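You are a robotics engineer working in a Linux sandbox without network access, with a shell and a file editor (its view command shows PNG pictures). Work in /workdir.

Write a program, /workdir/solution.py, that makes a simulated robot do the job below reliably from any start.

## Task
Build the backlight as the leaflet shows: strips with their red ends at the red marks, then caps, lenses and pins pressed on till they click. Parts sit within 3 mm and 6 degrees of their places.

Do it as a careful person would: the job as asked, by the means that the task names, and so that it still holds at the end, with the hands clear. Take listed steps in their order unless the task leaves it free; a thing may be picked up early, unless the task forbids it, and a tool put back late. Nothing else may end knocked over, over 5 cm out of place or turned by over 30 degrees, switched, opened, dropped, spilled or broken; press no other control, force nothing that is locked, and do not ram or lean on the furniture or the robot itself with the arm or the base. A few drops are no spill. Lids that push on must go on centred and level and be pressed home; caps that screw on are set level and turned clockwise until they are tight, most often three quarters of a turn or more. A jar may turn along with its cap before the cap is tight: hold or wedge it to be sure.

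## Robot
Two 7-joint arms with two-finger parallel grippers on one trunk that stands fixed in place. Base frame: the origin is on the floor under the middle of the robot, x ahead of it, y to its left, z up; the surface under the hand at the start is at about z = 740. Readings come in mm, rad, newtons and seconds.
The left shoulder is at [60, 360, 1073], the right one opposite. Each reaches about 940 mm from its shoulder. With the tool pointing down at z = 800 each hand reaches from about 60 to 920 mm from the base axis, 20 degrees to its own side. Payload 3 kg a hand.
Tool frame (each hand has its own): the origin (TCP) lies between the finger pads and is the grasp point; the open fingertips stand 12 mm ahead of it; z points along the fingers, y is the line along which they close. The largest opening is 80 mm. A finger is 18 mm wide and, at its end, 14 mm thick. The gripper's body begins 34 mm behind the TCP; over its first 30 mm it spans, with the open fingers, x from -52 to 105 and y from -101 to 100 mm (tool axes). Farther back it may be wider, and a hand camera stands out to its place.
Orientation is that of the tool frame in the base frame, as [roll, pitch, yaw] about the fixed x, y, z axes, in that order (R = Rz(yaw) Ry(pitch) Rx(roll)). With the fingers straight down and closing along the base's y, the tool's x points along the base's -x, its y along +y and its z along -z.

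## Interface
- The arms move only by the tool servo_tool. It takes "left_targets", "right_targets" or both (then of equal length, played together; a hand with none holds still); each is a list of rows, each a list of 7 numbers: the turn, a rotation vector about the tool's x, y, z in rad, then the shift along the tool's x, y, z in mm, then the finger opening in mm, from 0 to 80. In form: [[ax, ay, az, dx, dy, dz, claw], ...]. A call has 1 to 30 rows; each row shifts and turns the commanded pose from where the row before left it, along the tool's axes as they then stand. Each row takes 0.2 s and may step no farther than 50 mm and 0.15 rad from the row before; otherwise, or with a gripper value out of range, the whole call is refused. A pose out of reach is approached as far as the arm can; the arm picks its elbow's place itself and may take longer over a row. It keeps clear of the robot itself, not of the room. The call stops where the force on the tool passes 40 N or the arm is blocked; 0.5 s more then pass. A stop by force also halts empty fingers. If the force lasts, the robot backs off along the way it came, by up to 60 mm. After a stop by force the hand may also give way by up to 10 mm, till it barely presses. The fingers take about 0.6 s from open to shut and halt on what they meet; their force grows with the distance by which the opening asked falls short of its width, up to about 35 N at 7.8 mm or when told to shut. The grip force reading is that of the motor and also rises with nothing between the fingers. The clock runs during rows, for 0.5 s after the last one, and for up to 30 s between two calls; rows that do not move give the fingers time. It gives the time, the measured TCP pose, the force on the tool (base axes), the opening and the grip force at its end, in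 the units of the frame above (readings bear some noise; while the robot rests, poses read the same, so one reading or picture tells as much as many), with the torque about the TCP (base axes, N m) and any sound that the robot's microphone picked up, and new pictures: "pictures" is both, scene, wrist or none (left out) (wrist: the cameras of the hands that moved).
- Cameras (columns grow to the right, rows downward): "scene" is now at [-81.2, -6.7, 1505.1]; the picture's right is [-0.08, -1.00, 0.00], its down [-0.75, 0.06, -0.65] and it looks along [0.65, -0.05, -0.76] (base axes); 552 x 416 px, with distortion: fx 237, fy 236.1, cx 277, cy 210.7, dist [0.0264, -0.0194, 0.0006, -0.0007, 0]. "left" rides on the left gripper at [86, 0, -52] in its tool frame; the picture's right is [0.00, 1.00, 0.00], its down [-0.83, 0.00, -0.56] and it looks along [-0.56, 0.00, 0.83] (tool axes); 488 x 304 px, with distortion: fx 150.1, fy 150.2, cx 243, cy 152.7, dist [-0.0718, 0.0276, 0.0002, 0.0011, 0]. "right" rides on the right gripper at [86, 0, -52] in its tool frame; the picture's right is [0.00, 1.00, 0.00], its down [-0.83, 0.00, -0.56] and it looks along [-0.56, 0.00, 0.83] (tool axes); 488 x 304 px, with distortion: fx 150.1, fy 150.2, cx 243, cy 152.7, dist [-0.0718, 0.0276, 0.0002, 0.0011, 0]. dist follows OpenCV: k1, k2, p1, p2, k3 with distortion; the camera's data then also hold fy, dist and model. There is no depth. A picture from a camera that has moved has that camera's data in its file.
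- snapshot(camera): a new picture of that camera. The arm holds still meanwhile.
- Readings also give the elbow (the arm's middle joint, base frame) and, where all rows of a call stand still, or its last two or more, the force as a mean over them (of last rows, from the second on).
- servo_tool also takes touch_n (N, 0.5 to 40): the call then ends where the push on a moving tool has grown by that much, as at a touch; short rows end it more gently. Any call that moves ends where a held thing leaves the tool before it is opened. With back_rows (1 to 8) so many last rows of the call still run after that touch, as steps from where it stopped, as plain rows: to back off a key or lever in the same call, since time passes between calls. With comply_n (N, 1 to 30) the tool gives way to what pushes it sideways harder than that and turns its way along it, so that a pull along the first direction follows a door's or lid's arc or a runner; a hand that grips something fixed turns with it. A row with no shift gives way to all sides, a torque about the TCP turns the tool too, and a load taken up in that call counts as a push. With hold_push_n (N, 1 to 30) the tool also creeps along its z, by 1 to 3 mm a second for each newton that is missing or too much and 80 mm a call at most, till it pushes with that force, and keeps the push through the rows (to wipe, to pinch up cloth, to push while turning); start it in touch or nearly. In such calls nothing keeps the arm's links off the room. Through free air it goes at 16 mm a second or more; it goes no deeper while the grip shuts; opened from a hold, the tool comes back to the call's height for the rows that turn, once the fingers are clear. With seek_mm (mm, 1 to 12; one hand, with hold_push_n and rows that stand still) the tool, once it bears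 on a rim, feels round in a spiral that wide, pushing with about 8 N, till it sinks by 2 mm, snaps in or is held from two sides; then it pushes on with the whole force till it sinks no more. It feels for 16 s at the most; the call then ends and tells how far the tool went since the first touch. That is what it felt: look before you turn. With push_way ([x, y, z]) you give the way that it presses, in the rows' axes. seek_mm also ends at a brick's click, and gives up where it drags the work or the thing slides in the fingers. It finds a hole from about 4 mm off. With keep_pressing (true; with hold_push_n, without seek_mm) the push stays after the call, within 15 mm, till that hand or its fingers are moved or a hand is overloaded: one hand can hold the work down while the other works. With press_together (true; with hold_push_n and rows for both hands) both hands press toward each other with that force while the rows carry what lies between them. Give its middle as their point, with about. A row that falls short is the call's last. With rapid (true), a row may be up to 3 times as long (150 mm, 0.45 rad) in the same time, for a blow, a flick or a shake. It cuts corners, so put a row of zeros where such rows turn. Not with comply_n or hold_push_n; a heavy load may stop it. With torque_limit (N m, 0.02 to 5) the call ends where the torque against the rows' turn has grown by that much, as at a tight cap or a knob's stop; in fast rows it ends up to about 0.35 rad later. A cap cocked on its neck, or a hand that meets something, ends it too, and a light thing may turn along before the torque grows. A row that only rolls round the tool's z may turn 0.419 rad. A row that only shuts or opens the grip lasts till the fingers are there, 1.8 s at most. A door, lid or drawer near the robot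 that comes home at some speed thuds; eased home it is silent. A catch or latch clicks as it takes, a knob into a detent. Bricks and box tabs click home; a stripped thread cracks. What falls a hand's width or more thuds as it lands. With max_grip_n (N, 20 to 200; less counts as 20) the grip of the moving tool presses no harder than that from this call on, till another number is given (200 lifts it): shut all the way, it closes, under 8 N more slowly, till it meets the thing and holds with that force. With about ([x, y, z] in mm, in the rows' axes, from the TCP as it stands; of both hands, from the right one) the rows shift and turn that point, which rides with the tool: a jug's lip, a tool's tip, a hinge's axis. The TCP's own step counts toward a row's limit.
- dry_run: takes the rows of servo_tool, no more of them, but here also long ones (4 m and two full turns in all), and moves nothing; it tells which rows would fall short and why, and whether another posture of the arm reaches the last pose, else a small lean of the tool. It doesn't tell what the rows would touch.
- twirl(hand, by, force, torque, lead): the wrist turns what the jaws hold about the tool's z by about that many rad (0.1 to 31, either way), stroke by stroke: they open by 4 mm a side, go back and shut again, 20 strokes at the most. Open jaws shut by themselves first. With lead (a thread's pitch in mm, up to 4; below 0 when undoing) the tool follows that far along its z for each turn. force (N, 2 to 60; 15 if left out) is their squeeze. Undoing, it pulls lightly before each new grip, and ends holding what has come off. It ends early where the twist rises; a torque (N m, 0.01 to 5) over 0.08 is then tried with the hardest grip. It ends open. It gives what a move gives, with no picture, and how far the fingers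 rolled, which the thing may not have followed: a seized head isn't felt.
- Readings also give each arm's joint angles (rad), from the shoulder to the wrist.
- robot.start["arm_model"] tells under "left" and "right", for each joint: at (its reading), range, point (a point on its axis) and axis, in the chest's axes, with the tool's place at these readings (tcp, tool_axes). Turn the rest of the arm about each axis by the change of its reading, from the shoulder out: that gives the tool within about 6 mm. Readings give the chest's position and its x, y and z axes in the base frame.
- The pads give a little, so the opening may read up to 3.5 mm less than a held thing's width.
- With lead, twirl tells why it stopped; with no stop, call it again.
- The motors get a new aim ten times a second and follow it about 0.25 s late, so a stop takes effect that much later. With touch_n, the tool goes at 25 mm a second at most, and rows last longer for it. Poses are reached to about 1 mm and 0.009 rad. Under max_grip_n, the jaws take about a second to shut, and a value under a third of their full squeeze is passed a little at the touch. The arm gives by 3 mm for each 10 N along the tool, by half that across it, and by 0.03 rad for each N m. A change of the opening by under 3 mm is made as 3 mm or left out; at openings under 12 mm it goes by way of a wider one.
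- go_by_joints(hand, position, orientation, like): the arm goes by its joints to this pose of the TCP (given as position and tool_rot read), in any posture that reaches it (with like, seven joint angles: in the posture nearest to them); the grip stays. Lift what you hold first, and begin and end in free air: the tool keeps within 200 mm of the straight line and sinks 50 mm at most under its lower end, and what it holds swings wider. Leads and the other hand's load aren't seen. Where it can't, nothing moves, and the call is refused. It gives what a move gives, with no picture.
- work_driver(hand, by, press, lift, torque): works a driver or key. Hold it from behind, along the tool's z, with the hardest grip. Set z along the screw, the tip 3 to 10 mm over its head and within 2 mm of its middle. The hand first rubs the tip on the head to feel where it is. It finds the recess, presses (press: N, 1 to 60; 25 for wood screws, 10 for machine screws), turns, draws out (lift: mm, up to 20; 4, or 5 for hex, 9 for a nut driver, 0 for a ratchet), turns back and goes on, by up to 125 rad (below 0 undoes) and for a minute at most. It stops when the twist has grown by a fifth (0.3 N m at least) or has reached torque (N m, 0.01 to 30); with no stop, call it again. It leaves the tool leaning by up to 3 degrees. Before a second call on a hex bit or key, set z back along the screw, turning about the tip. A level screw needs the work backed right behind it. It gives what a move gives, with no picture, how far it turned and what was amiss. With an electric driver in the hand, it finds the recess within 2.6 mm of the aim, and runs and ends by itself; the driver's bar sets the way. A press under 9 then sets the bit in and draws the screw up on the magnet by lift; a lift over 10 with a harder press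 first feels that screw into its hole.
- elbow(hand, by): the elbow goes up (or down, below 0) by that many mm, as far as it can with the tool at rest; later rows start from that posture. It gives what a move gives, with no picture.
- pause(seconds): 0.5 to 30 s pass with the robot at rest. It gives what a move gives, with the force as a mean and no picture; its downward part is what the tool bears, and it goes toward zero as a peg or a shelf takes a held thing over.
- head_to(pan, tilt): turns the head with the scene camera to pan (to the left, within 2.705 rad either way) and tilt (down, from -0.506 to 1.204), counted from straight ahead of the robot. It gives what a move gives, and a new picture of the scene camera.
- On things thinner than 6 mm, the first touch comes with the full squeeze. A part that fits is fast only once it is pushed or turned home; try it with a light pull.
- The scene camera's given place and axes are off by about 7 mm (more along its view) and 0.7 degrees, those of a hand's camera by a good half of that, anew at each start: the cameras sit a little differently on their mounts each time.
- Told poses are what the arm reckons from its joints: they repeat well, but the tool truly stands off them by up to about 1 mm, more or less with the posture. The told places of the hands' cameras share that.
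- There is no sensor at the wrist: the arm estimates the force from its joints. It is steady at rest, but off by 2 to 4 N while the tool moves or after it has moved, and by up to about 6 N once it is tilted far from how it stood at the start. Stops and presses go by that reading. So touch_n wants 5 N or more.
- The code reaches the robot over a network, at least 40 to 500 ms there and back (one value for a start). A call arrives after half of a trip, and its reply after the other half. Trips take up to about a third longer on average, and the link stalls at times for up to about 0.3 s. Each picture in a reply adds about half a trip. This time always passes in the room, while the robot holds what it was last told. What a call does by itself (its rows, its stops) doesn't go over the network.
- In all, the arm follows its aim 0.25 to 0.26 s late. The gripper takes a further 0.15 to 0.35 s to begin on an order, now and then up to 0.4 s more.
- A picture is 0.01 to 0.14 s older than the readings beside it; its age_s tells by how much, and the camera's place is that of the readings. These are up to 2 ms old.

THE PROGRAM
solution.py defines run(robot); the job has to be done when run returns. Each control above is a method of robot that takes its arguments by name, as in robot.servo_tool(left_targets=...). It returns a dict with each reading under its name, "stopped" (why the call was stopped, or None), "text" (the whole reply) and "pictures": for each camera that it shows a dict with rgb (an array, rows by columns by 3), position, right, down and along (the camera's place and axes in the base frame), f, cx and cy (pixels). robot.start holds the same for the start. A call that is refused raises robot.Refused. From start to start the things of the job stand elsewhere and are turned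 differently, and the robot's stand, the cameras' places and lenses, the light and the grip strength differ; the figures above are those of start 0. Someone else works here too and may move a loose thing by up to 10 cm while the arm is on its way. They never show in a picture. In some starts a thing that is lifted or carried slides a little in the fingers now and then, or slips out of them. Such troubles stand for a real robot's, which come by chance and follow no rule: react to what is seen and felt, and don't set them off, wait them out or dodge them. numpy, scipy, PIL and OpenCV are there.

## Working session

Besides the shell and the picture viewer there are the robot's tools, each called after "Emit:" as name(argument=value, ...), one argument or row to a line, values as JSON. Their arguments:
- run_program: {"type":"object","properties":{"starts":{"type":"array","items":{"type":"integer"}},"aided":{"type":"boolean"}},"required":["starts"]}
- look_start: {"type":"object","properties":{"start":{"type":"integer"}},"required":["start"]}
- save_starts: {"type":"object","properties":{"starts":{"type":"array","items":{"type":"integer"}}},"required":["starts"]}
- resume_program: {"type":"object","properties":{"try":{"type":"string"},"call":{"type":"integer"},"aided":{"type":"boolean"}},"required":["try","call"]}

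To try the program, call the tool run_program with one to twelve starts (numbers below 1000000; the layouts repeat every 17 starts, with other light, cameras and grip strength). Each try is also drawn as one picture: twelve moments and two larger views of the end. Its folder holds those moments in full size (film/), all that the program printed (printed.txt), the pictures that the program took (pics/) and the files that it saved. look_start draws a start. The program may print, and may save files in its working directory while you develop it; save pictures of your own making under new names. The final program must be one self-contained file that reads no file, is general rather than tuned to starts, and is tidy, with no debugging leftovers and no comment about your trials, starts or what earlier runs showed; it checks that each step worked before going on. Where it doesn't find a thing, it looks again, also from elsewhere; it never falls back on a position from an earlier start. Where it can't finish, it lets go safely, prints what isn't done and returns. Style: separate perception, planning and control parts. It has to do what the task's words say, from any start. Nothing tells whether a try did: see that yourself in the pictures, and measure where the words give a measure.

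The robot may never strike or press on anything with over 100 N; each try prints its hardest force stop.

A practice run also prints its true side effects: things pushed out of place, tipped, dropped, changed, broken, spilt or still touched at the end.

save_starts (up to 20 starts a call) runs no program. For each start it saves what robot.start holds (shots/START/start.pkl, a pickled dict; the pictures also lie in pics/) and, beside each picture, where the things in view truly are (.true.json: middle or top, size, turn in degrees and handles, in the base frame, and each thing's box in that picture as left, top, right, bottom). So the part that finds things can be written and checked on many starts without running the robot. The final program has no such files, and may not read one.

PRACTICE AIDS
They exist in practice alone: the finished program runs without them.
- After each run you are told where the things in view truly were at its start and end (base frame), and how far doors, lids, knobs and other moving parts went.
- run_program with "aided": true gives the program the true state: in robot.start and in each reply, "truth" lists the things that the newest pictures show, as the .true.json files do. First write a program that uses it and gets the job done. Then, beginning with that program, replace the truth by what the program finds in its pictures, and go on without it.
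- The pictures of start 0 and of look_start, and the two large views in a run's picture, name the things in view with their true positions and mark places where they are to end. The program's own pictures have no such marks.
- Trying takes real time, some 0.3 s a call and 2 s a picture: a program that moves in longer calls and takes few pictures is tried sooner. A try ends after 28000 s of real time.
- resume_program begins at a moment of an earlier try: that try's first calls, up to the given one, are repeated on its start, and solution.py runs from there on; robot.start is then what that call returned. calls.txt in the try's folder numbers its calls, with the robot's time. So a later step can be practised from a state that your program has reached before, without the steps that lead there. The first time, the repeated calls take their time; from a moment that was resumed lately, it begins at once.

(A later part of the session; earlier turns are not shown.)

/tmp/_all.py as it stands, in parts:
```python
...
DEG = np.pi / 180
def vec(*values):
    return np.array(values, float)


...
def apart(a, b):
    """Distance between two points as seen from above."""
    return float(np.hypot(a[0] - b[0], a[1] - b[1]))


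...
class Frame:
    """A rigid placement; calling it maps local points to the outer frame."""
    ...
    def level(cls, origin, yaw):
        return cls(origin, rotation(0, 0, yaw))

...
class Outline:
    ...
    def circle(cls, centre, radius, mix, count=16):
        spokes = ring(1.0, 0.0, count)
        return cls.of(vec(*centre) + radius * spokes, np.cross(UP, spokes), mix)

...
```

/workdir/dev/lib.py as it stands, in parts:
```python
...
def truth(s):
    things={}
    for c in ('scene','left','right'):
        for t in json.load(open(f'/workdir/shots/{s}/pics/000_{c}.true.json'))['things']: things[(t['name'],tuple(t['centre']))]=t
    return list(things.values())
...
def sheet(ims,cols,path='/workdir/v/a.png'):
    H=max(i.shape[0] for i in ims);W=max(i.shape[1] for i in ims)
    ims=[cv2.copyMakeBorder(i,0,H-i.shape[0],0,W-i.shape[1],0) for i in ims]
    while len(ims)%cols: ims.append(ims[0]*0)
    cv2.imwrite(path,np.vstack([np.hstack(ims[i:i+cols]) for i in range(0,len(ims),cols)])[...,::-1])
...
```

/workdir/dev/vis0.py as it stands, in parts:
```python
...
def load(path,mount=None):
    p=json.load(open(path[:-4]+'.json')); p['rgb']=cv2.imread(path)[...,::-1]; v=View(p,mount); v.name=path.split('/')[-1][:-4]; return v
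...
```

```bash
cd /workdir; cat src/b2_chassis.py src/c1_reach.py src/c2_relief.py src/d_arm.py
```

```text
# =============================================================================
# Perception: the chassis and the strips
# =============================================================================

def rim_outline(_eye):
    (x, y) = CHASSIS_HALF
    return Outline.rectangle((-x, x), (-y, y), WALL_HEIGHT, NOT_GREEN, spacing=10, trim=8)


def over_the_wall(outline, eye):
    """Leaves out what the chassis' own walls hide."""
    shares = (WALL_HEIGHT - outline.points[:, 2:]) / (eye[2] - outline.points[:, 2:])
    crossing = outline.points + shares * (eye - outline.points)
    return outline.where((abs(crossing[:, :2]) < vec(*CHASSIS_HALF) - WALL_THICKNESS - 2).all(1))


def socket_outline(eye, x=0.0, y=0.0):
    body = np.vstack([ring(SOCKET_RADIUS, FLOOR_HEIGHT), ring(SOCKET_RADIUS, SOCKET_HEIGHT)]) + vec(x, y, 0)
    return Outline.join([Outline.silhouette([body], eye, DARK, spacing=2),
                         Outline.circle((x, y, SOCKET_HEIGHT), SOCKET_BORE, DARK, 12)])


def chassis_outline(eye, bare_rows=RIB_ROWS):
    """The red marks, the sockets and the far edges of the ribs that are still bare."""
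    pieces = [socket_outline(eye, x, y) for x, y in SOCKETS]
    for y in RIB_ROWS:
        mark = Outline.rectangle(MARK_SPAN, (y - MARK_HALF_WIDTH, y + MARK_HALF_WIDTH), FLOOR_HEIGHT, RED)
        lid = RIB_HEIGHT if y in bare_rows else RIB_HEIGHT + STRIP_THICKNESS + PLUG_HEIGHT
        hidden_from = -STRIP_HALF[0] - 1 - max(0.0, eye[0] + STRIP_HALF[0]) * (lid - FLOOR_HEIGHT) / (eye[2] - lid)
        pieces.append(mark.where(mark.points[:, 0] < hidden_from))
    for y in bare_rows:
        for side in (-1, 1):
            edge = y + side * RIB_HALF_WIDTH
            if side * (edge - eye[1]) > 0:
                pieces.append(Outline.line((side * 110, edge, RIB_HEIGHT), (-side * 110, edge, RIB_HEIGHT),
                                           DARK, spacing=12))
    return over_the_wall(Outline.join(pieces), eye)


def slid(frame):
    """Placement for fit_outline: a frame that slides, rises and turns about its z."""
    return lambda values, _view=None: frame @ Frame.level(values[:3], values[3])


def is_neutral(rgb):
    red, green, blue = np.moveaxis(rgb, -1, 0)
    return (red > 0.82 * green) & (red < 1.13 * green) & (blue > 0.75 * green) & (green > 55)


def find_chassis(views, table):
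    """Searches the whole table for the chassis; returns its frame, or None."""
    grain, half = 4.0, 480.0
    plans = [Plan(view, (620, 0), half, table + WALL_HEIGHT, grain) for view in views]
    votes = sum(plan.seen * np.where(is_neutral(plan.rgb), 1.0, -1.0) for plan in plans)
    votes = (votes / np.maximum(sum(plan.seen.astype(int) for plan in plans), 1)).astype(np.float32)
    steps = np.arange(-56, 57) * grain
    grid = np.stack([*np.meshgrid(steps, steps), np.zeros((len(steps),) * 2)], -1)
    best = (-np.inf, None)
    for yaw in np.arange(0, 180, 2) * DEG:
        beyond = (abs(grid @ rotation(0, 0, yaw))[..., :2] - CHASSIS_HALF).max(-1)
        inside, around = beyond < -2, (beyond > 4) & (beyond < 18)
        scores = cv2.filter2D(votes, -1, (inside / inside.sum() - around / around.sum()).astype(np.float32),
                              borderType=cv2.BORDER_CONSTANT)
        row, column = np.unravel_index(scores.argmax(), scores.shape)
        if scores[row, column] > best[0]:
            best = (scores[row, column], Frame.level((*plans[0].points[row, column, :2], table), yaw))
    if best[0] < 1.0:
        return None
    place = slid(best[1])
    frame = place(fit_outline(views, rim_outline, place, (10, 10, 0.01, 0.05), (6, 4, 3)).values)
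    marks = np.array([(x, y + dy, FLOOR_HEIGHT) for y in RIB_ROWS for dy in (-6, 0, 6)
                      for x in np.arange(MARK_SPAN[0] - 4, MARK_SPAN[1] + 9, 2)])
    ends = [frame, frame @ Frame.level((0, 0, 0), np.pi)]
    redness = [sum((view.colours(end(marks)) @ RED > 30).sum() for view in views) for end in ends]
    return ends[int(np.argmax(redness))] if max(redness) > 2 * min(redness) + 5 else None


def calibrate(views, chassis):
    """Learns a camera's mount error and colour cast from its views of the bare chassis.

    Returns the chassis' frame as that arm sees it, or None if the views don't agree.
    """
    optics = views[0].optics

    def place(values, view):
        return (view.camera @ Frame.nudge(values[4:]).inverse() @ view.told.inverse()
                @ slid(chassis)(values))

    spread = (8, 8, 1.0, 0.03, 5, 5, 5, 0.01, 0.01, 0.01)
    rough = fit_outline(views, rim_outline, place, spread, (14, 10, 6, 4, 3))
    fine = fit_outline(views, chassis_outline, place, spread, (4, 3, 2, 2, 2), rough.values)
    if fine.support < 0.6:
        return None
    optics.mount, optics.doubt = Frame.nudge(fine.values[4:]), 1.0
    chassis = slid(chassis)(fine.values)
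    floor = chassis([(x, y, FLOOR_HEIGHT) for x in range(-120, 121, 10) for y in (-36, -24, 24, 36)])
    white = np.concatenate([view.colours(floor) for view in views])
    white = white[(white.max(1) < 250) & (white.min(1) > 120)]
    if len(white):
        optics.gain = optics.gain / np.median(white / white.mean(1, keepdims=True), axis=0)
    return chassis


# =============================================================================
# Planning
# =============================================================================

class Reach:
    """An arm's kinematics with the elbow up, as far as planning needs them."""

    UPPER_ARM, FOREARM, FOREARM_KINK = 326.6, 392.8, 12.1 * DEG
    WRIST_TO_TCP, WRIST_OFFSET = 207.0, 88.0
    SPAN = (270.0, 711.0)
    ROLL = (-3.45, 1.88)

    def __init__(self, start, side):
        self.mirror = 1 if side == "left" else -1
        self.shoulder = vec(*start["chest position"]) + start["arm_model"][side]["point"][0]

    def outward(self, point):
        return bearing(point - self.shoulder)

    def yaws(self, point, yaw, period=2 * np.pi):
        """The windings of a yaw that the wrist may have at that point."""
        middle = self.outward(point) + self.mirror * sum(self.ROLL) / 2
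        first = middle - np.pi + (yaw - middle + np.pi) % period
        return list(np.arange(first, middle + np.pi, period))

    def strain(self, pose):
        """0 for an easy pose, rising toward the arm's limits, and infinite beyond them."""
        tool = pose.frame
        flange = tool.origin - self.WRIST_TO_TCP * tool.axis - self.shoulder
        forearm = unit(flange)
        for _ in range(4):
            offset = unit(forearm - (forearm @ tool.axis) * tool.axis)
            wrist = flange - self.WRIST_OFFSET * offset
            span = np.linalg.norm(wrist)
            sag = np.arccos(np.clip((self.FOREARM ** 2 + span ** 2 - self.UPPER_ARM ** 2)
                                    / (2 * self.FOREARM * span), -1, 1))
            pitch = np.arcsin(wrist[2] / span) - sag - self.FOREARM_KINK
            forearm = np.cos(pitch) * heading(bearing(wrist)) + np.sin(pitch) * UP
        bend = np.arccos(forearm @ tool.axis)
        twist = abs(wrap(np.arctan2(offset @ np.cross(UP, heading(bearing(wrist))), offset @ heading(bearing(wrist)))))
        winding = pose.yaw - bearing(wrist)
        roll = self.mirror * (winding + wrap(np.arctan2(-offset @ tool.axes[:, 1], -offset @ tool.axes[:, 0]) - winding))
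        if not (self.SPAN[0] < span < self.SPAN[1] and self.ROLL[0] < roll < self.ROLL[1]
                and bend > 10 * DEG and twist < 85 * DEG):
            return np.inf
        return (max(0, span - 670) / 40) ** 2 + max(0, 30 * DEG - bend) / (10 * DEG) + max(0, twist - 1.0) / 0.3

    def allows(self, *poses):
        return all(np.isfinite(self.strain(pose)) for pose in poses)


def skin(low, high, spacing):
    """Points on the surface of a box."""
    axes = [np.linspace(a, b, int(np.ceil((b - a) / spacing)) + 1) for a, b in zip(low, high)]
    points = np.stack(np.meshgrid(*axes), -1).reshape(-1, 3)
    return points[((points == low) | (points == high)).any(1)]


@functools.lru_cache
def finger_points(opening):
    return np.vstack([skin(low, high, 2.0 if high[2] > 0 else 4.0) for low, high in finger_boxes(opening)])


BODY_POINTS = np.vstack(
    [skin(*PALM_BOX, 7.0), skin((-51, -22, -70), (-32, 22, -41), 6.0)]
    + [np.linspace((x, -23, z), (x, 23, z), 8) for a, b in zip(CAMERA_PROFILE, CAMERA_PROFILE[1:])
       for x, z in np.linspace(a, b, 6)]
    + [ring(62, z, 24) for z in range(-100, -300, -20)])


class Relief:
    """The height of everything on the table, on a grid of 1 mm."""

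    CORNER, SIZE = vec(100, -1000), (1100, 2000)
    SIDE_ROOMS = (5.0, 2.5, 1.0)

    def __init__(self, table):
        self.heights = np.full(self.SIZE[::-1], table, np.float32)
        self.widened = {}

    def add(self, points, top=None):
        """Adds the convex hull of the points, as high as the highest of them."""
        hull = cv2.convexHull(np.round(points[:, :2] - self.CORNER).astype(np.int32))
        left, front, width, depth = cv2.boundingRect(hull)
        left, front = max(left, 0), max(front, 0)
        window = self.heights[front:front + depth, left:left + width]
        if window.size:
            solid = cv2.fillConvexPoly(np.zeros_like(window), hull - (left, front),
                                       float(points[:, 2].max() if top is None else top))
            np.maximum(window, solid, out=window)

    def add_box(self, frame, xs, ys, top):
        self.add(frame([(x, y, top) for x in xs for y in ys]))

    def under(self, points, room=0.0):
        """The greatest height within room of each point."""
        if room not in self.widened:
            self.widened[room] = cv2.dilate(self.heights, np.ones((round(2 * room) | 1,) * 2, np.uint8))
        cells = np.clip(np.round(points[..., :2] - self.CORNER).astype(int), 0, vec(*self.SIZE).astype(int) - 1)
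        return self.widened[room][cells[..., 1], cells[..., 0]]

    def clears(self, points, room, headroom):
        return bool((points[:, 2] - self.under(points, room)).min() >= headroom)

    def crowding(self, pose, opening):
        """0 where the gripper has plenty of room, more where it has less, infinite where it would touch."""
        tool = pose.frame
        if self.clears(tool(BODY_POINTS), 7.0, 2.0):
            fingers = tool(finger_points(opening))
            for penalty, room in zip((0.0, 1.5, 5.0), self.SIDE_ROOMS):
                if self.clears(fingers, room, 0.4):
                    return penalty
        return np.inf


# =============================================================================
# Control
# =============================================================================

class Arm:
    """One arm: turns routes of poses into rows and keeps its latest readings."""

    LONGEST_ROW = 48.0
    WIDEST_TURN = 0.145
    WIDEST_ROLL = 0.3
    SETTLING_ROWS = 3

    def __init__(self, robot, side):
        self.robot, self.side = robot, side
        self.optics, self.reach = Optics(), Reach(robot.start, side)
        self.reading = robot.start
        self.claw = min(self.opening, 80.0)
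        self.pose = Pose(self.tool.origin, 0.0)
        self._start_afresh()

    @property
    def tool(self):
        turn = Rotation.from_euler("xyz", self.reading[f"{self.side}_tool_rot"])
        return Frame(self.reading[f"{self.side}_position"], turn.as_matrix())

    @property
    def opening(self):
        return float(self.reading[f"{self.side}_opening"])

    @property
    def force(self):
        return vec(*self.reading[f"{self.side}_contact_force"])

    def _start_afresh(self):
        """After a stop, the next rows start from where the tool stands."""
        self.aim = self.tool
        yaw = self.pose.yaw + wrap(bearing(self.aim.axes[:, 1]) - np.pi / 2 - self.pose.yaw)
        self.pose = Pose(self.aim.origin, yaw, np.arctan2(self.aim.axis @ heading(yaw), -self.aim.axis[2]))

    def _steps(self, route, pace):
        here = self.pose
        for goal in route:
            turn = np.hypot(goal.yaw - here.yaw, goal.lean - here.lean)
            count = int(np.ceil(max(np.linalg.norm(goal.position - here.position) / pace,
                                    turn / self.WIDEST_TURN, 1)))
            yield from (here.toward(goal, (k + 1) / count) for k in range(count))
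            here = goal

    def move(self, *route, claw=None, pace=LONGEST_ROW, rest=0, **options):
        """Follows the route and then rests for some rows; returns why it stopped, or None."""
        self.claw = self.claw if claw is None else float(np.clip(claw, 0, 80))
        steps = list(self._steps(route, pace))
        steps += [steps[-1] if steps else None] * rest
        pictures = options.pop("pictures", None)
        for first in range(0, len(steps), 30):
            rows = []
            for pose in steps[first:first + 30]:
                row = Frame() if pose is None else self.aim.inverse() @ pose.frame
                rows.append([*Rotation.from_matrix(row.axes).as_rotvec().tolist(), *row.origin.tolist(), self.claw])
                if pose is not None:
                    self.aim, self.pose = pose.frame, pose
            if pictures and first + 30 >= len(steps):
                options["pictures"] = pictures
            self.reading = self.robot.servo_tool(**{f"{self.side}_targets": rows}, **options)
            stopped = self.reading["stopped"] or ("out of reach" if "out of reach" in self.reading["text"] else None)
            if stopped or "hold_push_n" in options:
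                self._start_afresh()
                return stopped
        return None

    def look(self, *route, **options):
        """Follows the route, lets the arm settle and returns the hand camera's view."""
        self.move(*route, rest=self.SETTLING_ROWS, pictures="wrist", **options)
        pictures = self.reading["pictures"] or self.robot.snapshot(camera=self.side)["pictures"]
        return View(pictures[self.side], self.optics, self.tool, self.opening)
```

```bash
cd /workdir; cat dev/harness.py dev/x0.py dev/lib.py dev/plans.py dev/mk.sh dev/mont.py
```

```text
# ---- development harness (not part of the final program) ----
import pickle as _pickle, traceback as _tb, time as _time, os as _os
np.set_printoptions(precision=2, suppress=True, linewidth=170)
import sys as _sys, types as _types
def _expose():
    m=_types.ModuleType('solmod'); _sys.modules['solmod']=m
    for k,v in list(globals().items()):
        if isinstance(v,type) and v.__module__ in (__name__,'solmod') or isinstance(v,_types.FunctionType) and v.__module__==__name__:
            v.__module__='solmod'; setattr(m,k,v)
class Recorder:
    def __init__(s, robot, verbose=True):
        s._r=robot; s.start={'arm_model':_pickle.load(open('/workdir/shots/0/start.pkl','rb'))['arm_model'],**robot.start}; s.Refused=robot.Refused; s.log=[]; s.n=0; s.verbose=verbose; s.truth=robot.start.get('truth'); s.t0=_time.time(); s.last=robot.start
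        s._keep('start',{},robot.start)
    def _keep(s,name,k,r):
        q={a:b for a,b in r.items() if a!='pictures'}
        q['pictures']={c:{**p,'rgb':cv2.imencode('.png',np.asarray(p['rgb']))[1].tobytes()} for c,p in (r.get('pictures') or {}).items()}
        s.log.append((name,k,q))
    def __getattr__(s,name):
        f=getattr(s._r,name)
        def call(**k):
            r=f(**k); s.n+=1; s._keep(name,k,r)
            if r.get('truth'): s.truth=r['truth']
            if 'clock' in r: s.last=r
            extra=[l for l in r['text'].split('\n') if l and not l.startswith(('left_','right_','chest','head','clock','picture','left joints allow','right joints allow'))]
            if s.verbose or extra or r['stopped']:
                hs=[h for h in ('left','right') if h+'_targets' in k or k.get('hand')==h]
                o={a:b for a,b in k.items() if not a.endswith('_targets')}
                print(f'  [{s.n}]',r.get('clock'),name if name!='servo_tool' else '',*[f"{h[0].upper()}{len(k.get(h+'_targets',[]))} {r[h+'_position']} F{r[h+'_contact_force']} op{r[h+'_opening']}/{r[h+'_grasp_force']}" for h in hs if h+'_position' in r],o or '',' | '.join(extra).replace('the force on the tool changed by as much as was asked; the commanded pose now lies on the row\'s line, as far along as the tool got','TOUCH'))
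            return r
        return call
    def save(s):
        _pickle.dump(s.log,open('log.pkl','wb'))
        print('wall',round(_time.time()-s.t0),'calls',s.n)
def run(robot):
    _expose(); rec=Recorder(robot)
    try: experiment(rec)
    except Exception: print(_tb.format_exc())
    finally: rec.save()
def looking(target,yaw,lean,dist):
    return Pose.placing(CAMERA+dist*unit(vec(-.56,0,.83)),vec(*target),yaw*DEG,lean*DEG)
def best_look(arm,target,yaw,lean,dist):
    c=[(abs(dy)/30+abs(dl)/8,looking(target,yaw+dy,lean+dl,dist)) for dy in range(-60,61,15) for dl in range(0,41,5)]
    return min(c,key=lambda q:q[0]+arm.reach.strain(q[1]))[1]
def quick_cal(arm,chassis):
    c=chassis.origin; phi=arm.reach.outward(c)/DEG
    V=[arm.look(best_look(arm,c,phi,-15,260))]
    for yaw,lean,d,off in ((phi+60,-25,170,-60),(phi,-5,170,-80),(phi-60,-25,170,-60),(phi,-30,170,40)):
        V.append(arm.look(best_look(arm,chassis((off,0,0)),yaw,lean,d)))
    ch=calibrate(V,chassis)
    print(arm.side,'chassis',ch.origin,ch.yaw/DEG,'mount',arm.optics.mount.origin,Rotation.from_matrix(arm.optics.mount.axes).as_rotvec()*100,arm.optics.gain)
    return ch
def strip_outline(eye):
    x,y=STRIP_HALF
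    p=[Outline.line((-s*130,-s*y,0),(s*130,-s*y,0),BRIGHT,8) for s in (1,-1)]
    p+=[Outline.circle((h,0,0),HOLE_RADIUS,DARK,10) for h in STRIP_HOLES]
    p+=[Outline.circle((d,0,DIODE_HEIGHT),DIODE_RADIUS,YELLOW,10) for d in DIODES]
    return Outline.join(p)
def fit_at(views,of,frame,spread=(3,3,.01,.02),reaches=(6,4,2,2)):
    f=fit_outline(views,of,slid(frame),spread,reaches); r=slid(frame)(f.values)
    print('   fit',r.origin,round(r.yaw/DEG,2),round(f.support,2),f.count); return r
cap_outline=lambda eye: Outline.silhouette([np.vstack([ring(6,0),ring(6,11)])],eye,BLUE)
lens_outline=lambda eye: Outline.join([Outline.circle((0,0,7),9,PALE,24),Outline.circle((0,0,8),2.4,-PALE,10)])
def show(rec,names):
    for t in rec.truth['things'] if isinstance(rec.truth,dict) else rec.truth:
        if any(n in t['name'] for n in names): print('   T',t['name'],t['centre'],t['yaw'],t['tilt'],t['foot_top_z'])
PIN=[np.vstack([ring(1.5,-6.5,16),ring(2.5,-5.3,16),ring(2.5,0,16)]),np.vstack([ring(6.5,0),ring(6.5,8)]),np.vstack([ring(3.5,8,16),ring(1,20.7,16)])]
pin_outline=lambda e:Outline.silhouette(PIN,e,PALE,1.0)
LIE=Frame((0,0,0),rotation(0,np.pi/2,0))@Frame((0,0,-4))
def fit_lying(views,f0,zs=.01):
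    fit=fit_outline(views,pin_outline,lambda x,v:slid(f0)(x)@LIE,(3,3,zs,.1),(6,4,2,2)); f=slid(f0)(fit.values); print('   pin',f.origin,round(f.yaw/DEG,1),round(fit.support,2)); return f
def resumed(rec,run='008_start3'):
    L,R=Arm(rec,'left'),Arm(rec,'right')
    L.optics,R.optics,cl,cr=_pickle.load(open(f'/workdir/runs/{run}/cal.pkl','rb'))
    for a in (L,R):
        if a.opening<79: a.claw=round(a.opening)
    return L,R,cl,cr
import glob,pickle,json,sys,time
_src=''.join(open(f).read() for f in sorted(glob.glob('/workdir/src/*.py')))
open('/tmp/_all.py','w').write(_src)
sys.path.insert(0,'/tmp')
from _all import *
import _all; sys.modules['solmod']=_all
np.set_printoptions(precision=2, suppress=True, linewidth=170)
def mkview(r,h,optics): return View(r['pictures'][h],optics,Frame(r[h+'_position'],Rotation.from_euler('xyz',r[h+'_tool_rot']).as_matrix()),r[h+'_opening'])
def truth(s):
    things={}
    for c in ('scene','left','right'):
        for t in json.load(open(f'/workdir/shots/{s}/pics/000_{c}.true.json'))['things']: things[(t['name'],tuple(t['centre']))]=t
    return list(things.values())
def draw(view,items,k=3,crop=None):
    im=cv2.resize(view.rgb.clip(0,255).astype(np.uint8),None,fx=k,fy=k,interpolation=cv2.INTER_CUBIC)
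    for j,(frame,of) in enumerate(items):
        o=of(frame.inverse()(view.camera.origin)); P=frame(o.points)
        if not len(P): continue
        vis,found,n,off=view.find_edges(P,o,frame.axes,2); px=view.project(P)
        for p,a,b,d in zip(px,vis,found,off):
            if a: cv2.circle(im,tuple(((p+.5)*k*16).astype(int).tolist()),16,(0,255,0) if b and abs(d)<.7 else (255,0,255),-1,cv2.LINE_AA,4)
    if crop is not None:
        c=view.project(crop[0]); r=crop[1]
        im=cv2.getRectSubPix(im,(int(2*r*k),int(2*r*k)),tuple(((c+.5)*k).tolist()))
    return im
def sheet(ims,cols,path='/workdir/v/a.png'):
    H=max(i.shape[0] for i in ims);W=max(i.shape[1] for i in ims)
    ims=[cv2.copyMakeBorder(i,0,H-i.shape[0],0,W-i.shape[1],0) for i in ims]
    while len(ims)%cols: ims.append(ims[0]*0)
    cv2.imwrite(path,np.vstack([np.hstack(ims[i:i+cols]) for i in range(0,len(ims),cols)])[...,::-1])
def loadlog(run):
    L=pickle.load(open(glob.glob(f'/workdir/runs/{run}*/log.pkl')[0],'rb'))
    for n,k,q in L:
        for p in q['pictures'].values():
            if isinstance(p['rgb'],bytes): p['rgb']=cv2.imdecode(np.frombuffer(p['rgb'],np.uint8),1)
    return L

def views(L,optics):
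    out={}; last=None
    for i,(n,k,q) in enumerate(L):
        if 'clock' in q: last=q
        for h in ('left','right'):
            if h in q['pictures']: out[i,h]=mkview({**last,'pictures':q['pictures']},h,optics[h])
    return out
from scipy.optimize import least_squares
def dims(V,model,par,sig={},reaches=(3,2,1.5,1.5)):
    """model(p,view)->[(frame,outline)] with a point count that is stable under small changes"""
    names=list(par); x=np.array([par[n] for n in names],float); x0=x.copy(); S=np.array([sig.get(n,3.) for n in names])
    for reach in reaches:
        J=[];M=[];G=[]
        for v in V:
            items=model(dict(zip(names,x)),v); alts=[model(dict(zip(names,x+1e-4*e)),v) for e in np.eye(len(x))]
            for j,(f,o) in enumerate(items):
                if not len(o.points) or any(len(a[j][1].points)!=len(o.points) for a in alts): continue
                P=f(o.points); vis,found,n,off=v.find_edges(P,o,f.axes,reach); b=v.project(P)
                J.append(np.array([((v.project(a[j][0](a[j][1].points))-b)*n).sum(1)*1e4 for a in alts]).T[found]); M.append(off[found])
        J=np.vstack(J);M=np.concatenate(M); d=np.zeros(len(x))
        for sc in (1.5,.8,.4,.4):
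            w=1/(1+((M-J@d)/sc)**2)/.25; H=(J.T*w)@J+np.diag(1/S**2); d=np.linalg.solve(H,(J.T*w)@M-(x-x0)/S**2)
        x=x+d
    sd=np.sqrt(np.diag(np.linalg.inv(H)))
    print(' '.join(f'{n}={a:.2f}±{b:.2f}' for n,a,b in zip(names,x,sd)),'n',len(M),'med',np.median(abs(M-J@d)).round(2))
    return dict(zip(names,x))
import sys; sys.path.insert(0,'/workdir/dev')
from lib import *
def data(s):
    run=[r for r in glob.glob(f'/workdir/runs/01[01]_start{s}') ][0]
    L=loadlog(run.split('/')[-1]+'/../'+run.split('/')[-1]) if 0 else None
    L=pickle.load(open(run+'/log.pkl','rb'))
    for n,k,q in L:
        for p in q['pictures'].values(): p['rgb']=cv2.imdecode(np.frombuffer(p['rgb'],np.uint8),1)
    cal,things=pickle.load(open(run+'/cal.pkl','rb'))
    return L,cal,things,views(L,{h:cal[h][0] for h in cal})
if __name__=='__main__':
    ims=[]
    for s in map(int,sys.argv[1:]):
        L,cal,things,V=data(s)
        ims+=[V[k].rgb.astype(np.uint8)[::-1,::-1][:,50:-50] for k in ((1,'left'),(2,'left'),(3,'right'),(4,'right'))]
    sheet(ims,4)
#!/bin/bash
# mk.sh [experiment files...] : builds solution.py with the harness
cd /workdir; cat src/*.py dev/harness.py "$@" > solution.py; python3 -m py_compile solution.py && echo built
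import sys,cv2,numpy as np,glob,os
# mont.py out scale cols [crop=x0,y0,x1,y1] [flip] files...
out,k,cols=sys.argv[1],float(sys.argv[2]),int(sys.argv[3]); rest=sys.argv[4:]
crop=None; flip=False
if rest[0].startswith('crop='): crop=list(map(int,rest.pop(0)[5:].split(',')))
if rest[0]=='flip': flip=True; rest.pop(0)
ims=[]
for f in rest:
    im=cv2.imread(f)
    if crop: im=im[crop[1]:crop[3],crop[0]:crop[2]]
    if flip: im=im[::-1,::-1]
    im=cv2.resize(im,None,fx=k,fy=k,interpolation=cv2.INTER_CUBIC)
    cv2.putText(im,os.path.basename(f)[:-4],(4,14),0,.5,(0,255,255),1)
    ims.append(im)
H=max(i.shape[0] for i in ims);W=max(i.shape[1] for i in ims)
ims=[cv2.copyMakeBorder(i,0,H-i.shape[0],0,W-i.shape[1],0) for i in ims]
while len(ims)%cols: ims.append(ims[0]*0)
cv2.imwrite(out,np.vstack([np.hstack(ims[i:i+cols]) for i in range(0,len(ims),cols)]))
```

```bash
cd /workdir; cat dev/x1.py dev/x2.py dev/x3.py; python3 dev/plans.py 3 2>/dev/null; python3 dev/plans.py 1 12; cat shots/3/pics/000_scene.true.json | head -c 2500
```

```text
def experiment(rec):
    L,R=Arm(rec,'left'),Arm(rec,'right')
    ch0=Frame.level((607,89,740),-87.5*DEG)
    cl=quick_cal(L,ch0); L.move(Pose(vec(450,480,950),0))
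    cr=quick_cal(R,ch0)
    _pickle.dump((L.optics,R.optics,cl,cr),open('cal.pkl','wb'))
    V=[R.look(best_look(R,(x,-122,760),0,-20,170),claw=34) for x in (600,730)]
    st=fit_at(V,strip_outline,Frame.level((673,-122,760),0),(3,3,1,.02))
    g=Pose(st((0,0,7)),st.yaw)
    v=R.look(g.raised(30)); fit_at([v],strip_outline,st)
    R.move(g,pace=15,rest=1)
    R.move(claw=0,rest=4)
    v=R.look(); fit_at([v],strip_outline,st)
    v=R.look(g.raised(40),pace=20); s2=fit_at([v],strip_outline,Frame.level(st((0,0,40)),st.yaw),(3,3,1,.02))
    inhand=R.tool.inverse()@s2; print('inhand',inhand.origin,inhand.axes)
    seat=cr@Frame((0,0,RIB_HEIGHT+2))
    t=seat@inhand.inverse(); p=Pose(t.origin,wrap(bearing(t.axes[:,1])-np.pi/2))
    v=R.look(p.raised(40+10),p.raised(25)); 
    s3=fit_at([v],strip_outline,R.tool@inhand,(3,3,.3,.02)); c3=fit_at([v],lambda e:chassis_outline(e,(-60,60)),cr,(2,2,.01,.01),(3,2,2))
    print('strip in chassis',(c3.inverse()@s3).origin,(c3.inverse()@s3).yaw/DEG)
    R.move(p.raised(-1),pace=5,touch_n=6)
    v=R.look(); show(rec,['strip','chassis'])
    R.move(claw=30,rest=3)
    v=R.look(R.pose.raised(50)); show(rec,['strip','chassis'])
    fit_at([v],strip_outline,seat,(3,3,1,.02))
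    # cap
    R.move(R.pose.raised(50))
    v1=R.look(looking((612,-320,757),0,-30,120),claw=30); cap=fit_at([v1],cap_outline,Frame.level((612,-320,752),0))
    g=Pose(cap((0,0,3+12)),0)
    v2=R.look(g.raised(22)); cap=fit_at([v1,v2],cap_outline,cap,(3,3,1,.001))
    g=Pose(cap((0,0,3+12)),0)
    R.move(g,pace=15,rest=1); R.move(claw=0,rest=4); v=R.look(); fit_at([v],cap_outline,cap)
    inh=R.tool.inverse()(cap.origin); print('inhand',inh)
    tgt=seat((135,0,0)); p=Pose.placing(inh*[1,0,1],tgt,0)
    v=R.look(g.raised(60),p.raised(60),p.raised(20))
    R.move(p.raised(-1),pace=5,touch_n=6); print('cap foot',R.tool(inh)-tgt)
    R.look(); show(rec,['cap'])
    for f in (10,20,30):
        R.move(rest=5,hold_push_n=f); print('cap foot',R.tool(inh)-tgt)
    R.look(); show(rec,['cap'])
    R.move(claw=22,rest=3); R.look(R.pose.raised(40)); show(rec,['cap','strip','chassis'])
    R.move(R.pose.raised(80),Pose(vec(450,-480,950),0))
    # lens
    seat=cl@Frame((0,0,RIB_HEIGHT+2))
    v1=L.look(looking((522,376,744),0,-30,120),claw=34); lens=fit_at([v1],lens_outline,Frame.level((522,376,740),0))
    g=Pose(lens((0,0,1.5+12)),0)
    v2=L.look(g.raised(22)); lens=fit_at([v1,v2],lens_outline,lens,(3,3,1,.001))
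    g=Pose(vec(*lens.origin[:2],753.5),0)
    L.move(g,pace=15,rest=1); L.move(claw=0,rest=4); v=L.look(); fit_at([v],lens_outline,lens)
    inh=L.tool.inverse()(vec(*lens.origin[:2],740)); print('inhand',inh)
    tgt=seat((-80,0,0)); p=Pose.placing(inh*[1,0,1],tgt,0)
    v=L.look(g.raised(60),p.raised(60),p.raised(20))
    L.move(p.raised(-1),pace=5,touch_n=6); print('lens foot',L.tool(inh)-tgt)
    L.look(); show(rec,['lens'])
    for f in (10,20,30):
        L.move(rest=5,hold_push_n=f); print('lens foot',L.tool(inh)-tgt)
    L.move(claw=28,rest=3); L.look(L.pose.raised(40)); show(rec,['lens','strip','chassis'])
def experiment(rec):
    L,R,cl,cr=resumed(rec)
    R.move(Pose(vec(600,-520,830),0),claw=14)
    for lean in (0,-20,-45,-52,-60,20,35,42):
        a=lean*DEG; exp=740+9*abs(np.sin(a))+12*np.cos(a)
        R.move(Pose(vec(600,-520,790),0,a),Pose(vec(600,-520,exp+14+(abs(lean)>50)*6),0,a),rest=1)
        R.move(Pose(vec(600,-520,exp-6),0,a),pace=2,touch_n=6)
        print('LEAN',lean,round(R.pose.lean/DEG,1),'tcp above',R.tool.origin[2]-740,'box model',exp-740,R.reading['right_moment'])
        R.move(R.pose.raised(25))
    L.move(L.pose.raised(60))
    for k,(c,yaw,option) in enumerate((((458,218),11,1),((460.5,337.3),155,2))):
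        v1=L.look(looking((*c,746),0,-30,120),claw=24)
        f=fit_lying([v1],Frame.level((*c,746.5),yaw*DEG))
        if option==1: gy,lean,put,gp,pyaw=f.yaw,-45*DEG,41*DEG,vec(-1.4,0,12),0
        else: gy,lean,put,gp,pyaw=wrap(f.yaw+np.pi),36*DEG,-52*DEG,vec(0,0,12),-170*DEG
        g=Pose.placing(gp,f.origin,gy,lean)
        v2=L.look(g.raised(25)); f=fit_lying([v1,v2],f,1)
        g=Pose.placing(gp,vec(*f.origin[:2],746.5),gy,lean)
        L.move(g,pace=10,rest=1); L.move(claw=0,rest=2)
        pin=L.tool.inverse()@Frame.level((*f.origin[:2],746.5),f.yaw)@LIE; print('inhand',pin.origin,pin.axis)
        L.look(g.raised(30)); show(rec,['pin'])
        hole=vec(609,345+50*k,752)
        tip=pin((0,0,-6.5))*[1,0,1]
        p=Pose.placing(tip,hole,pyaw,put)
        v=L.look(g.raised(80),p.raised(60),p.raised(14)); show(rec,['pin'])
        h=fit_at([v],lambda e:Outline.circle((0,0,0),3,DARK),Frame(hole),(2,2,.01,.001),(4,3,2))
        err=L.tool(tip)-p.raised(14).frame(tip); print('err',err)
        p=Pose.placing(tip,(h.origin if np.linalg.norm(h.origin-hole)<2 else hole)-err,pyaw,put)
        L.move(p.raised(-8),pace=3,touch_n=6); print('tip',L.tool(tip)-hole)
        L.look(); show(rec,['pin'])
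        L.move(claw=22,rest=1); L.look(L.pose.moved(-30*L.tool.axis)); show(rec,['pin','holder'])
        L.move(L.pose.raised(50))
def experiment(rec):
    rec.verbose=False
    A={h:Arm(rec,h) for h in ('left','right')}; things={}
    def note():
        for t in rec.truth: things[(t['name'],tuple(t['centre']))]=t
    note()
    def above(x,y,hgt,yaw,lean): return Pose.placing(CAMERA,vec(x,y,740+hgt),yaw*DEG,lean*DEG)
    park=lambda a: Pose(vec(420,470*a.reach.mirror,960),0)
    V={h:[] for h in A}
    for h,a in A.items():
        m=a.reach.mirror
        V[h]+=[a.look(above(660,400*m,280,0,-18)),a.look(above(420,400*m,280,0,-18))]; note()
    ch=find_chassis(V['left']+V['right'],740)
    rel=Relief(740.)
    for t in things.values():
        f=Frame.level((*t['centre'][:2],0),t['yaw']*DEG); sx,sy=vec(*t['size'][:2])/2
        if t['name']=='leaflet':
            for k in range(20): rel.add_box(f,(-sx,sx),(-sy+k*7,sy),740+(k+1)*13.3)
        else: rel.add_box(f,(-sx,sx),(-sy,sy),t['foot_top_z'][1])
    if ch is None:
        t=[t for t in things.values() if 'chassis' in t['name']][0]; ch=Frame.level((*t['centre'][:2],740),t['yaw']*DEG); print('no chassis')
    def best(arm,target,yaw,lean,dist):
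        c=sorted([(abs(dy)/30+abs(dl)/8,dy,dl) for dy in range(-90,91,15) for dl in range(0,56,5)]); bp=(np.inf,None)
        for cost,dy,dl in c:
            if cost>bp[0]: break
            p=looking(target,yaw+dy,lean+dl,dist); cost+=arm.reach.strain(p)
            if cost<bp[0]: cost+=rel.crowding(p.raised(-10),30)
            if cost<bp[0]: bp=(cost,p)
        return bp[1]
    cal={}
    for h,a in A.items():
        c=ch.origin; phi=a.reach.outward(c)/DEG; m=a.reach.mirror
        ps=[best(a,c,phi,-20,270)]+[best(a,ch((off,0,0)),phi+dy*m,lean,d) for dy,lean,d,off in ((40,-25,170,-70),(0,0,150,-70),(-80,-25,170,-60),(-20,-25,170,40))]
        for p in ps:
            if p: V[h].append(a.look(p)); note()
        r=calibrate(V[h],ch); cal[h]=(a.optics,r)
        print(h,r and (r.origin,r.yaw/DEG),a.optics.mount.origin,Rotation.from_matrix(a.optics.mount.axes).as_rotvec()*100,a.optics.gain)
        kinds=('lens','pin') if h=='left' else ('cap',)
        T=[t for t in things.values() if t['name'].split()[-1] in kinds]
        pick=[t for t in T if t['tilt']>5 or 'pin' in t['name']]+sorted([t for t in T if t['tilt']<=5 and 'pin' not in t['name']],key=lambda t:-t['centre'][0])[:1]
        for t in sorted(pick,key=lambda t:-t['centre'][0]):
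            p=best(a,vec(*t['centre']),a.reach.outward(vec(*t['centre']))/DEG,-30,140)
            if p is None: print('no look',t); continue
            a.look(a.pose.raised(max(0,820-a.pose.position[2])),p.raised(20),p,claw=26); note()
        a.move(a.pose.raised(40),park(a),claw=80)
    _pickle.dump((cal,list(things.values())),open('cal.pkl','wb'))
    print({n:sum(t['name']==n for t in things.values()) for n in {t['name'] for t in things.values()}})
{"time_s": 0.0, "things": [{"name": "backlight chassis", "centre": [607.0, 89.0, 750.0], "size": [344.0, 208.0, 21.0], "yaw": -87.0, "tilt": 0, "foot_top_z": [740.0, 761.0], "box": [217, 196, 307, 239]}, {"name": "diode strip", "centre": [673.0, -122.0, 762.0], "size": [300.0, 20.0, 9.0], "yaw": 0.0, "tilt": 0, "foot_top_z": [758.0, 767.0], "box": [308, 181, 318, 232]}, {"name": "diode strip", "centre": [673.0, -172.0, 762.0], "size": [300.0, 20.0, 9.0], "yaw": 0.0, "tilt": 0, "foot_top_z": [758.0, 767.0], "box": [318, 181, 331, 232]}, {"name": "diode strip", "centre": [673.0, -222.0, 762.0], "size": [300.0, 20.0, 9.0], "yaw": 0.0, "tilt": 0, "foot_top_z": [758.0, 767.0], "box": [330, 181, 344, 232]}, {"name": "retaining cap", "centre": [612.0, -320.0, 757.0], "size": [12.0, 12.0, 11.0], "yaw": 69.0, "tilt": 0, "foot_top_z": [752.0, 763.0]}, {"name": "retaining cap", "centre": [570.0, -339.0, 757.0], "size": [12.0, 12.0, 11.0], "yaw": 123.0, "tilt": 0, "foot_top_z": [752.0, 763.0]}, {"name": "retaining cap", "centre": [702.0, -288.0, 745.0], "size": [12.0, 12.0, 11.0], "yaw": 49.0, "tilt": 0, "foot_top_z": [740.0, 751.0]}, {"name": "retaining cap", "centre": [523.0, -375.0, 745.0], "size": [12.0, 12.0, 11.0], "yaw": 45.0, "tilt": 180, "foot_top_z": [740.0, 751.0]}, {"name": "diode lens", "centre": [800.0, 455.0, 744.0],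 "size": [18.0, 18.0, 8.0], "yaw": 155.0, "tilt": 0, "foot_top_z": [740.0, 748.0]}, {"name": "diode lens", "centre": [747.0, 370.0, 756.0], "size": [18.0, 18.0, 8.0], "yaw": -90.0, "tilt": 0, "foot_top_z": [752.0, 760.0]}, {"name": "diode lens", "centre": [781.0, 237.0, 744.0], "size": [18.0, 18.0, 8.0], "yaw": 87.0, "tilt": 0, "foot_top_z": [740.0, 748.0]}, {"name": "diode lens", "centre": [691.0, 461.0, 744.0], "size": [18.0, 18.0, 8.0], "yaw": 90.0, "tilt": 180, "foot_top_z": [740.0, 748.0]}, {"name": "diode lens", "centre": [701.0, 370.0, 756.0], "size": [18.0, 18.0, 8.0], "yaw": -90.0, "tilt": 0, "foot_top_z": [752.0, 760.0]}, {"name": "diode lens", "centre": [701.0, 328.0, 756.0], "size": [18.0, 18.0, 8.0], "yaw": -90.0, "tilt": 0, "foot_top_z": [752.0, 760.0]}, {"name": "diode lens", "centre": [522.0, 376.0, 744.0], "size": [18.0, 18.0, 8.0], "yaw": 33.0, "tilt": 0, "foot_top_z": [740.0, 748.0]}, {"name": "diode lens", "centre": [642.0, 376.0, 756.0], "size": [18.0, 18.0, 8.0], "yaw": 31.0, "tilt": 0, "foot_top_z": [752.0, 760.0]}]}
```

View /workdir/start0/pics/000_scene.png

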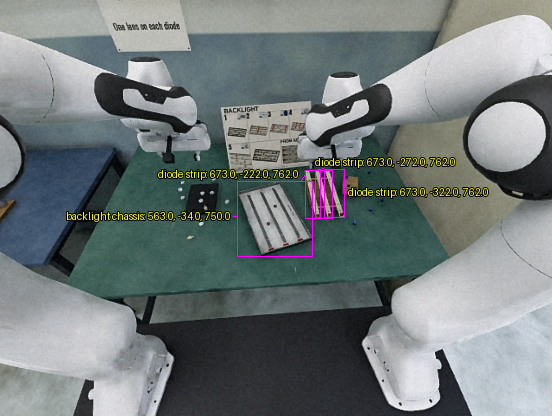

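View /workdir/v/a.png

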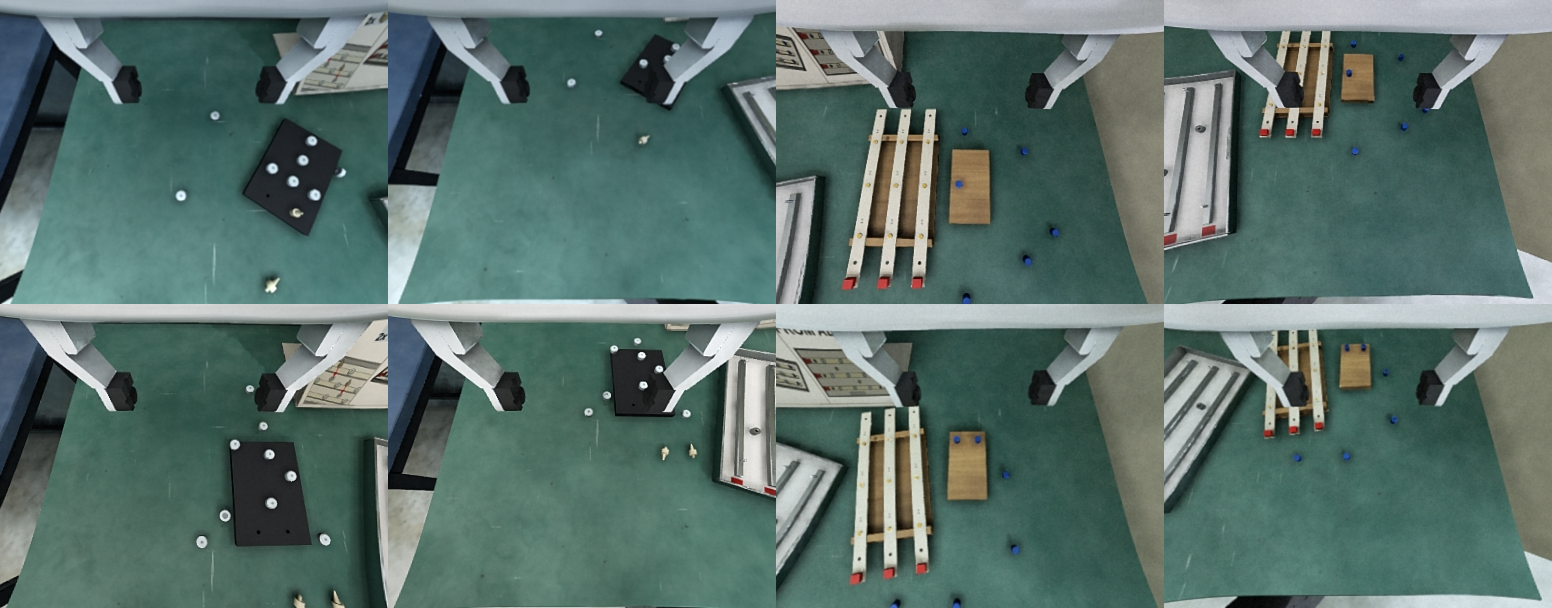

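```bash
cd /workdir; cat > dev/lay.py <<'E'
import sys; sys.path.insert(0,'/workdir/dev')
from plans import *
def things_of(s):
    try:
        run=glob.glob(f'/workdir/runs/01[01]_start{s}')[0]
        cal,things=pickle.load(open(run+'/cal.pkl','rb'))
    except Exception as e:
        T={}
        for r in glob.glob(f'/workdir/runs/0[01][0-9]_start{s}/log.pkl'):
            if int(r.split('/')[-2][:3]) not in (11,8): continue
            for n,k,q in pickle.load(open(r,'rb'))[:14]:
                for t in q.get('truth') or []: T.setdefault((t['name'],round(t['centre'][0]/6),round(t['centre'][1]/6)),t)
        for t in truth(s): T.setdefault((t['name'],round(t['centre'][0]/6),round(t['centre'][1]/6)),t)
        things=list(T.values())
    out=[]
    for t in things:
        if not any(o['name']==t['name'] and apart(o['centre'],t['centre'])<5 for o in out): out.append(t)
    return out
if __name__=='__main__':
    ims=[]
    for s in range(17):
        T=things_of(s)
        im=np.full((440,640,3),(60,110,90),np.uint8)
        P=lambda p:(int(320-p[1]*.45),int(440-(p[0]-180)*.5))
        for t in sorted(T,key=lambda t:-t['size'][0]):
            f=Frame.level(t['centre'],t['yaw']*DEG); sx,sy=vec(*t['size'][:2])/2
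            n=t['name']
            col={'cap':(0,0,255),'lens':(255,255,255),'pin':(255,255,0),'strip':(255,200,200),'chassis':(180,180,180),'holder':(20,20,20),'leaflet':(230,230,200)}.get(n.split()[-1],(150,100,50))
            if n.split()[-1] in('cap','lens') and t['tilt']>5: col=(255,0,0) if t['tilt']>150 else (255,0,255)
            cv2.fillConvexPoly(im,np.array([P(f((a*sx,b*sy,0))) for a,b in((1,1),(1,-1),(-1,-1),(-1,1))]),col)
            if n.split()[-1] in('strip','chassis'): cv2.circle(im,P(f((-sx+8,0,0))),3,(255,0,0),-1)
        cnt={k:sum(t['name'].split()[-1]==k for t in T) for k in('strip','cap','lens','pin')}
        cv2.putText(im,f'{s} {list(cnt.values())}',(5,430),0,.7,(255,255,255),2)
        ims.append(im)
    sheet(ims[:9],3,'/workdir/v/l1.png'); sheet(ims[9:],3,'/workdir/v/l2.png')
E
python3 dev/lay.py
```

```text
(no output)
```

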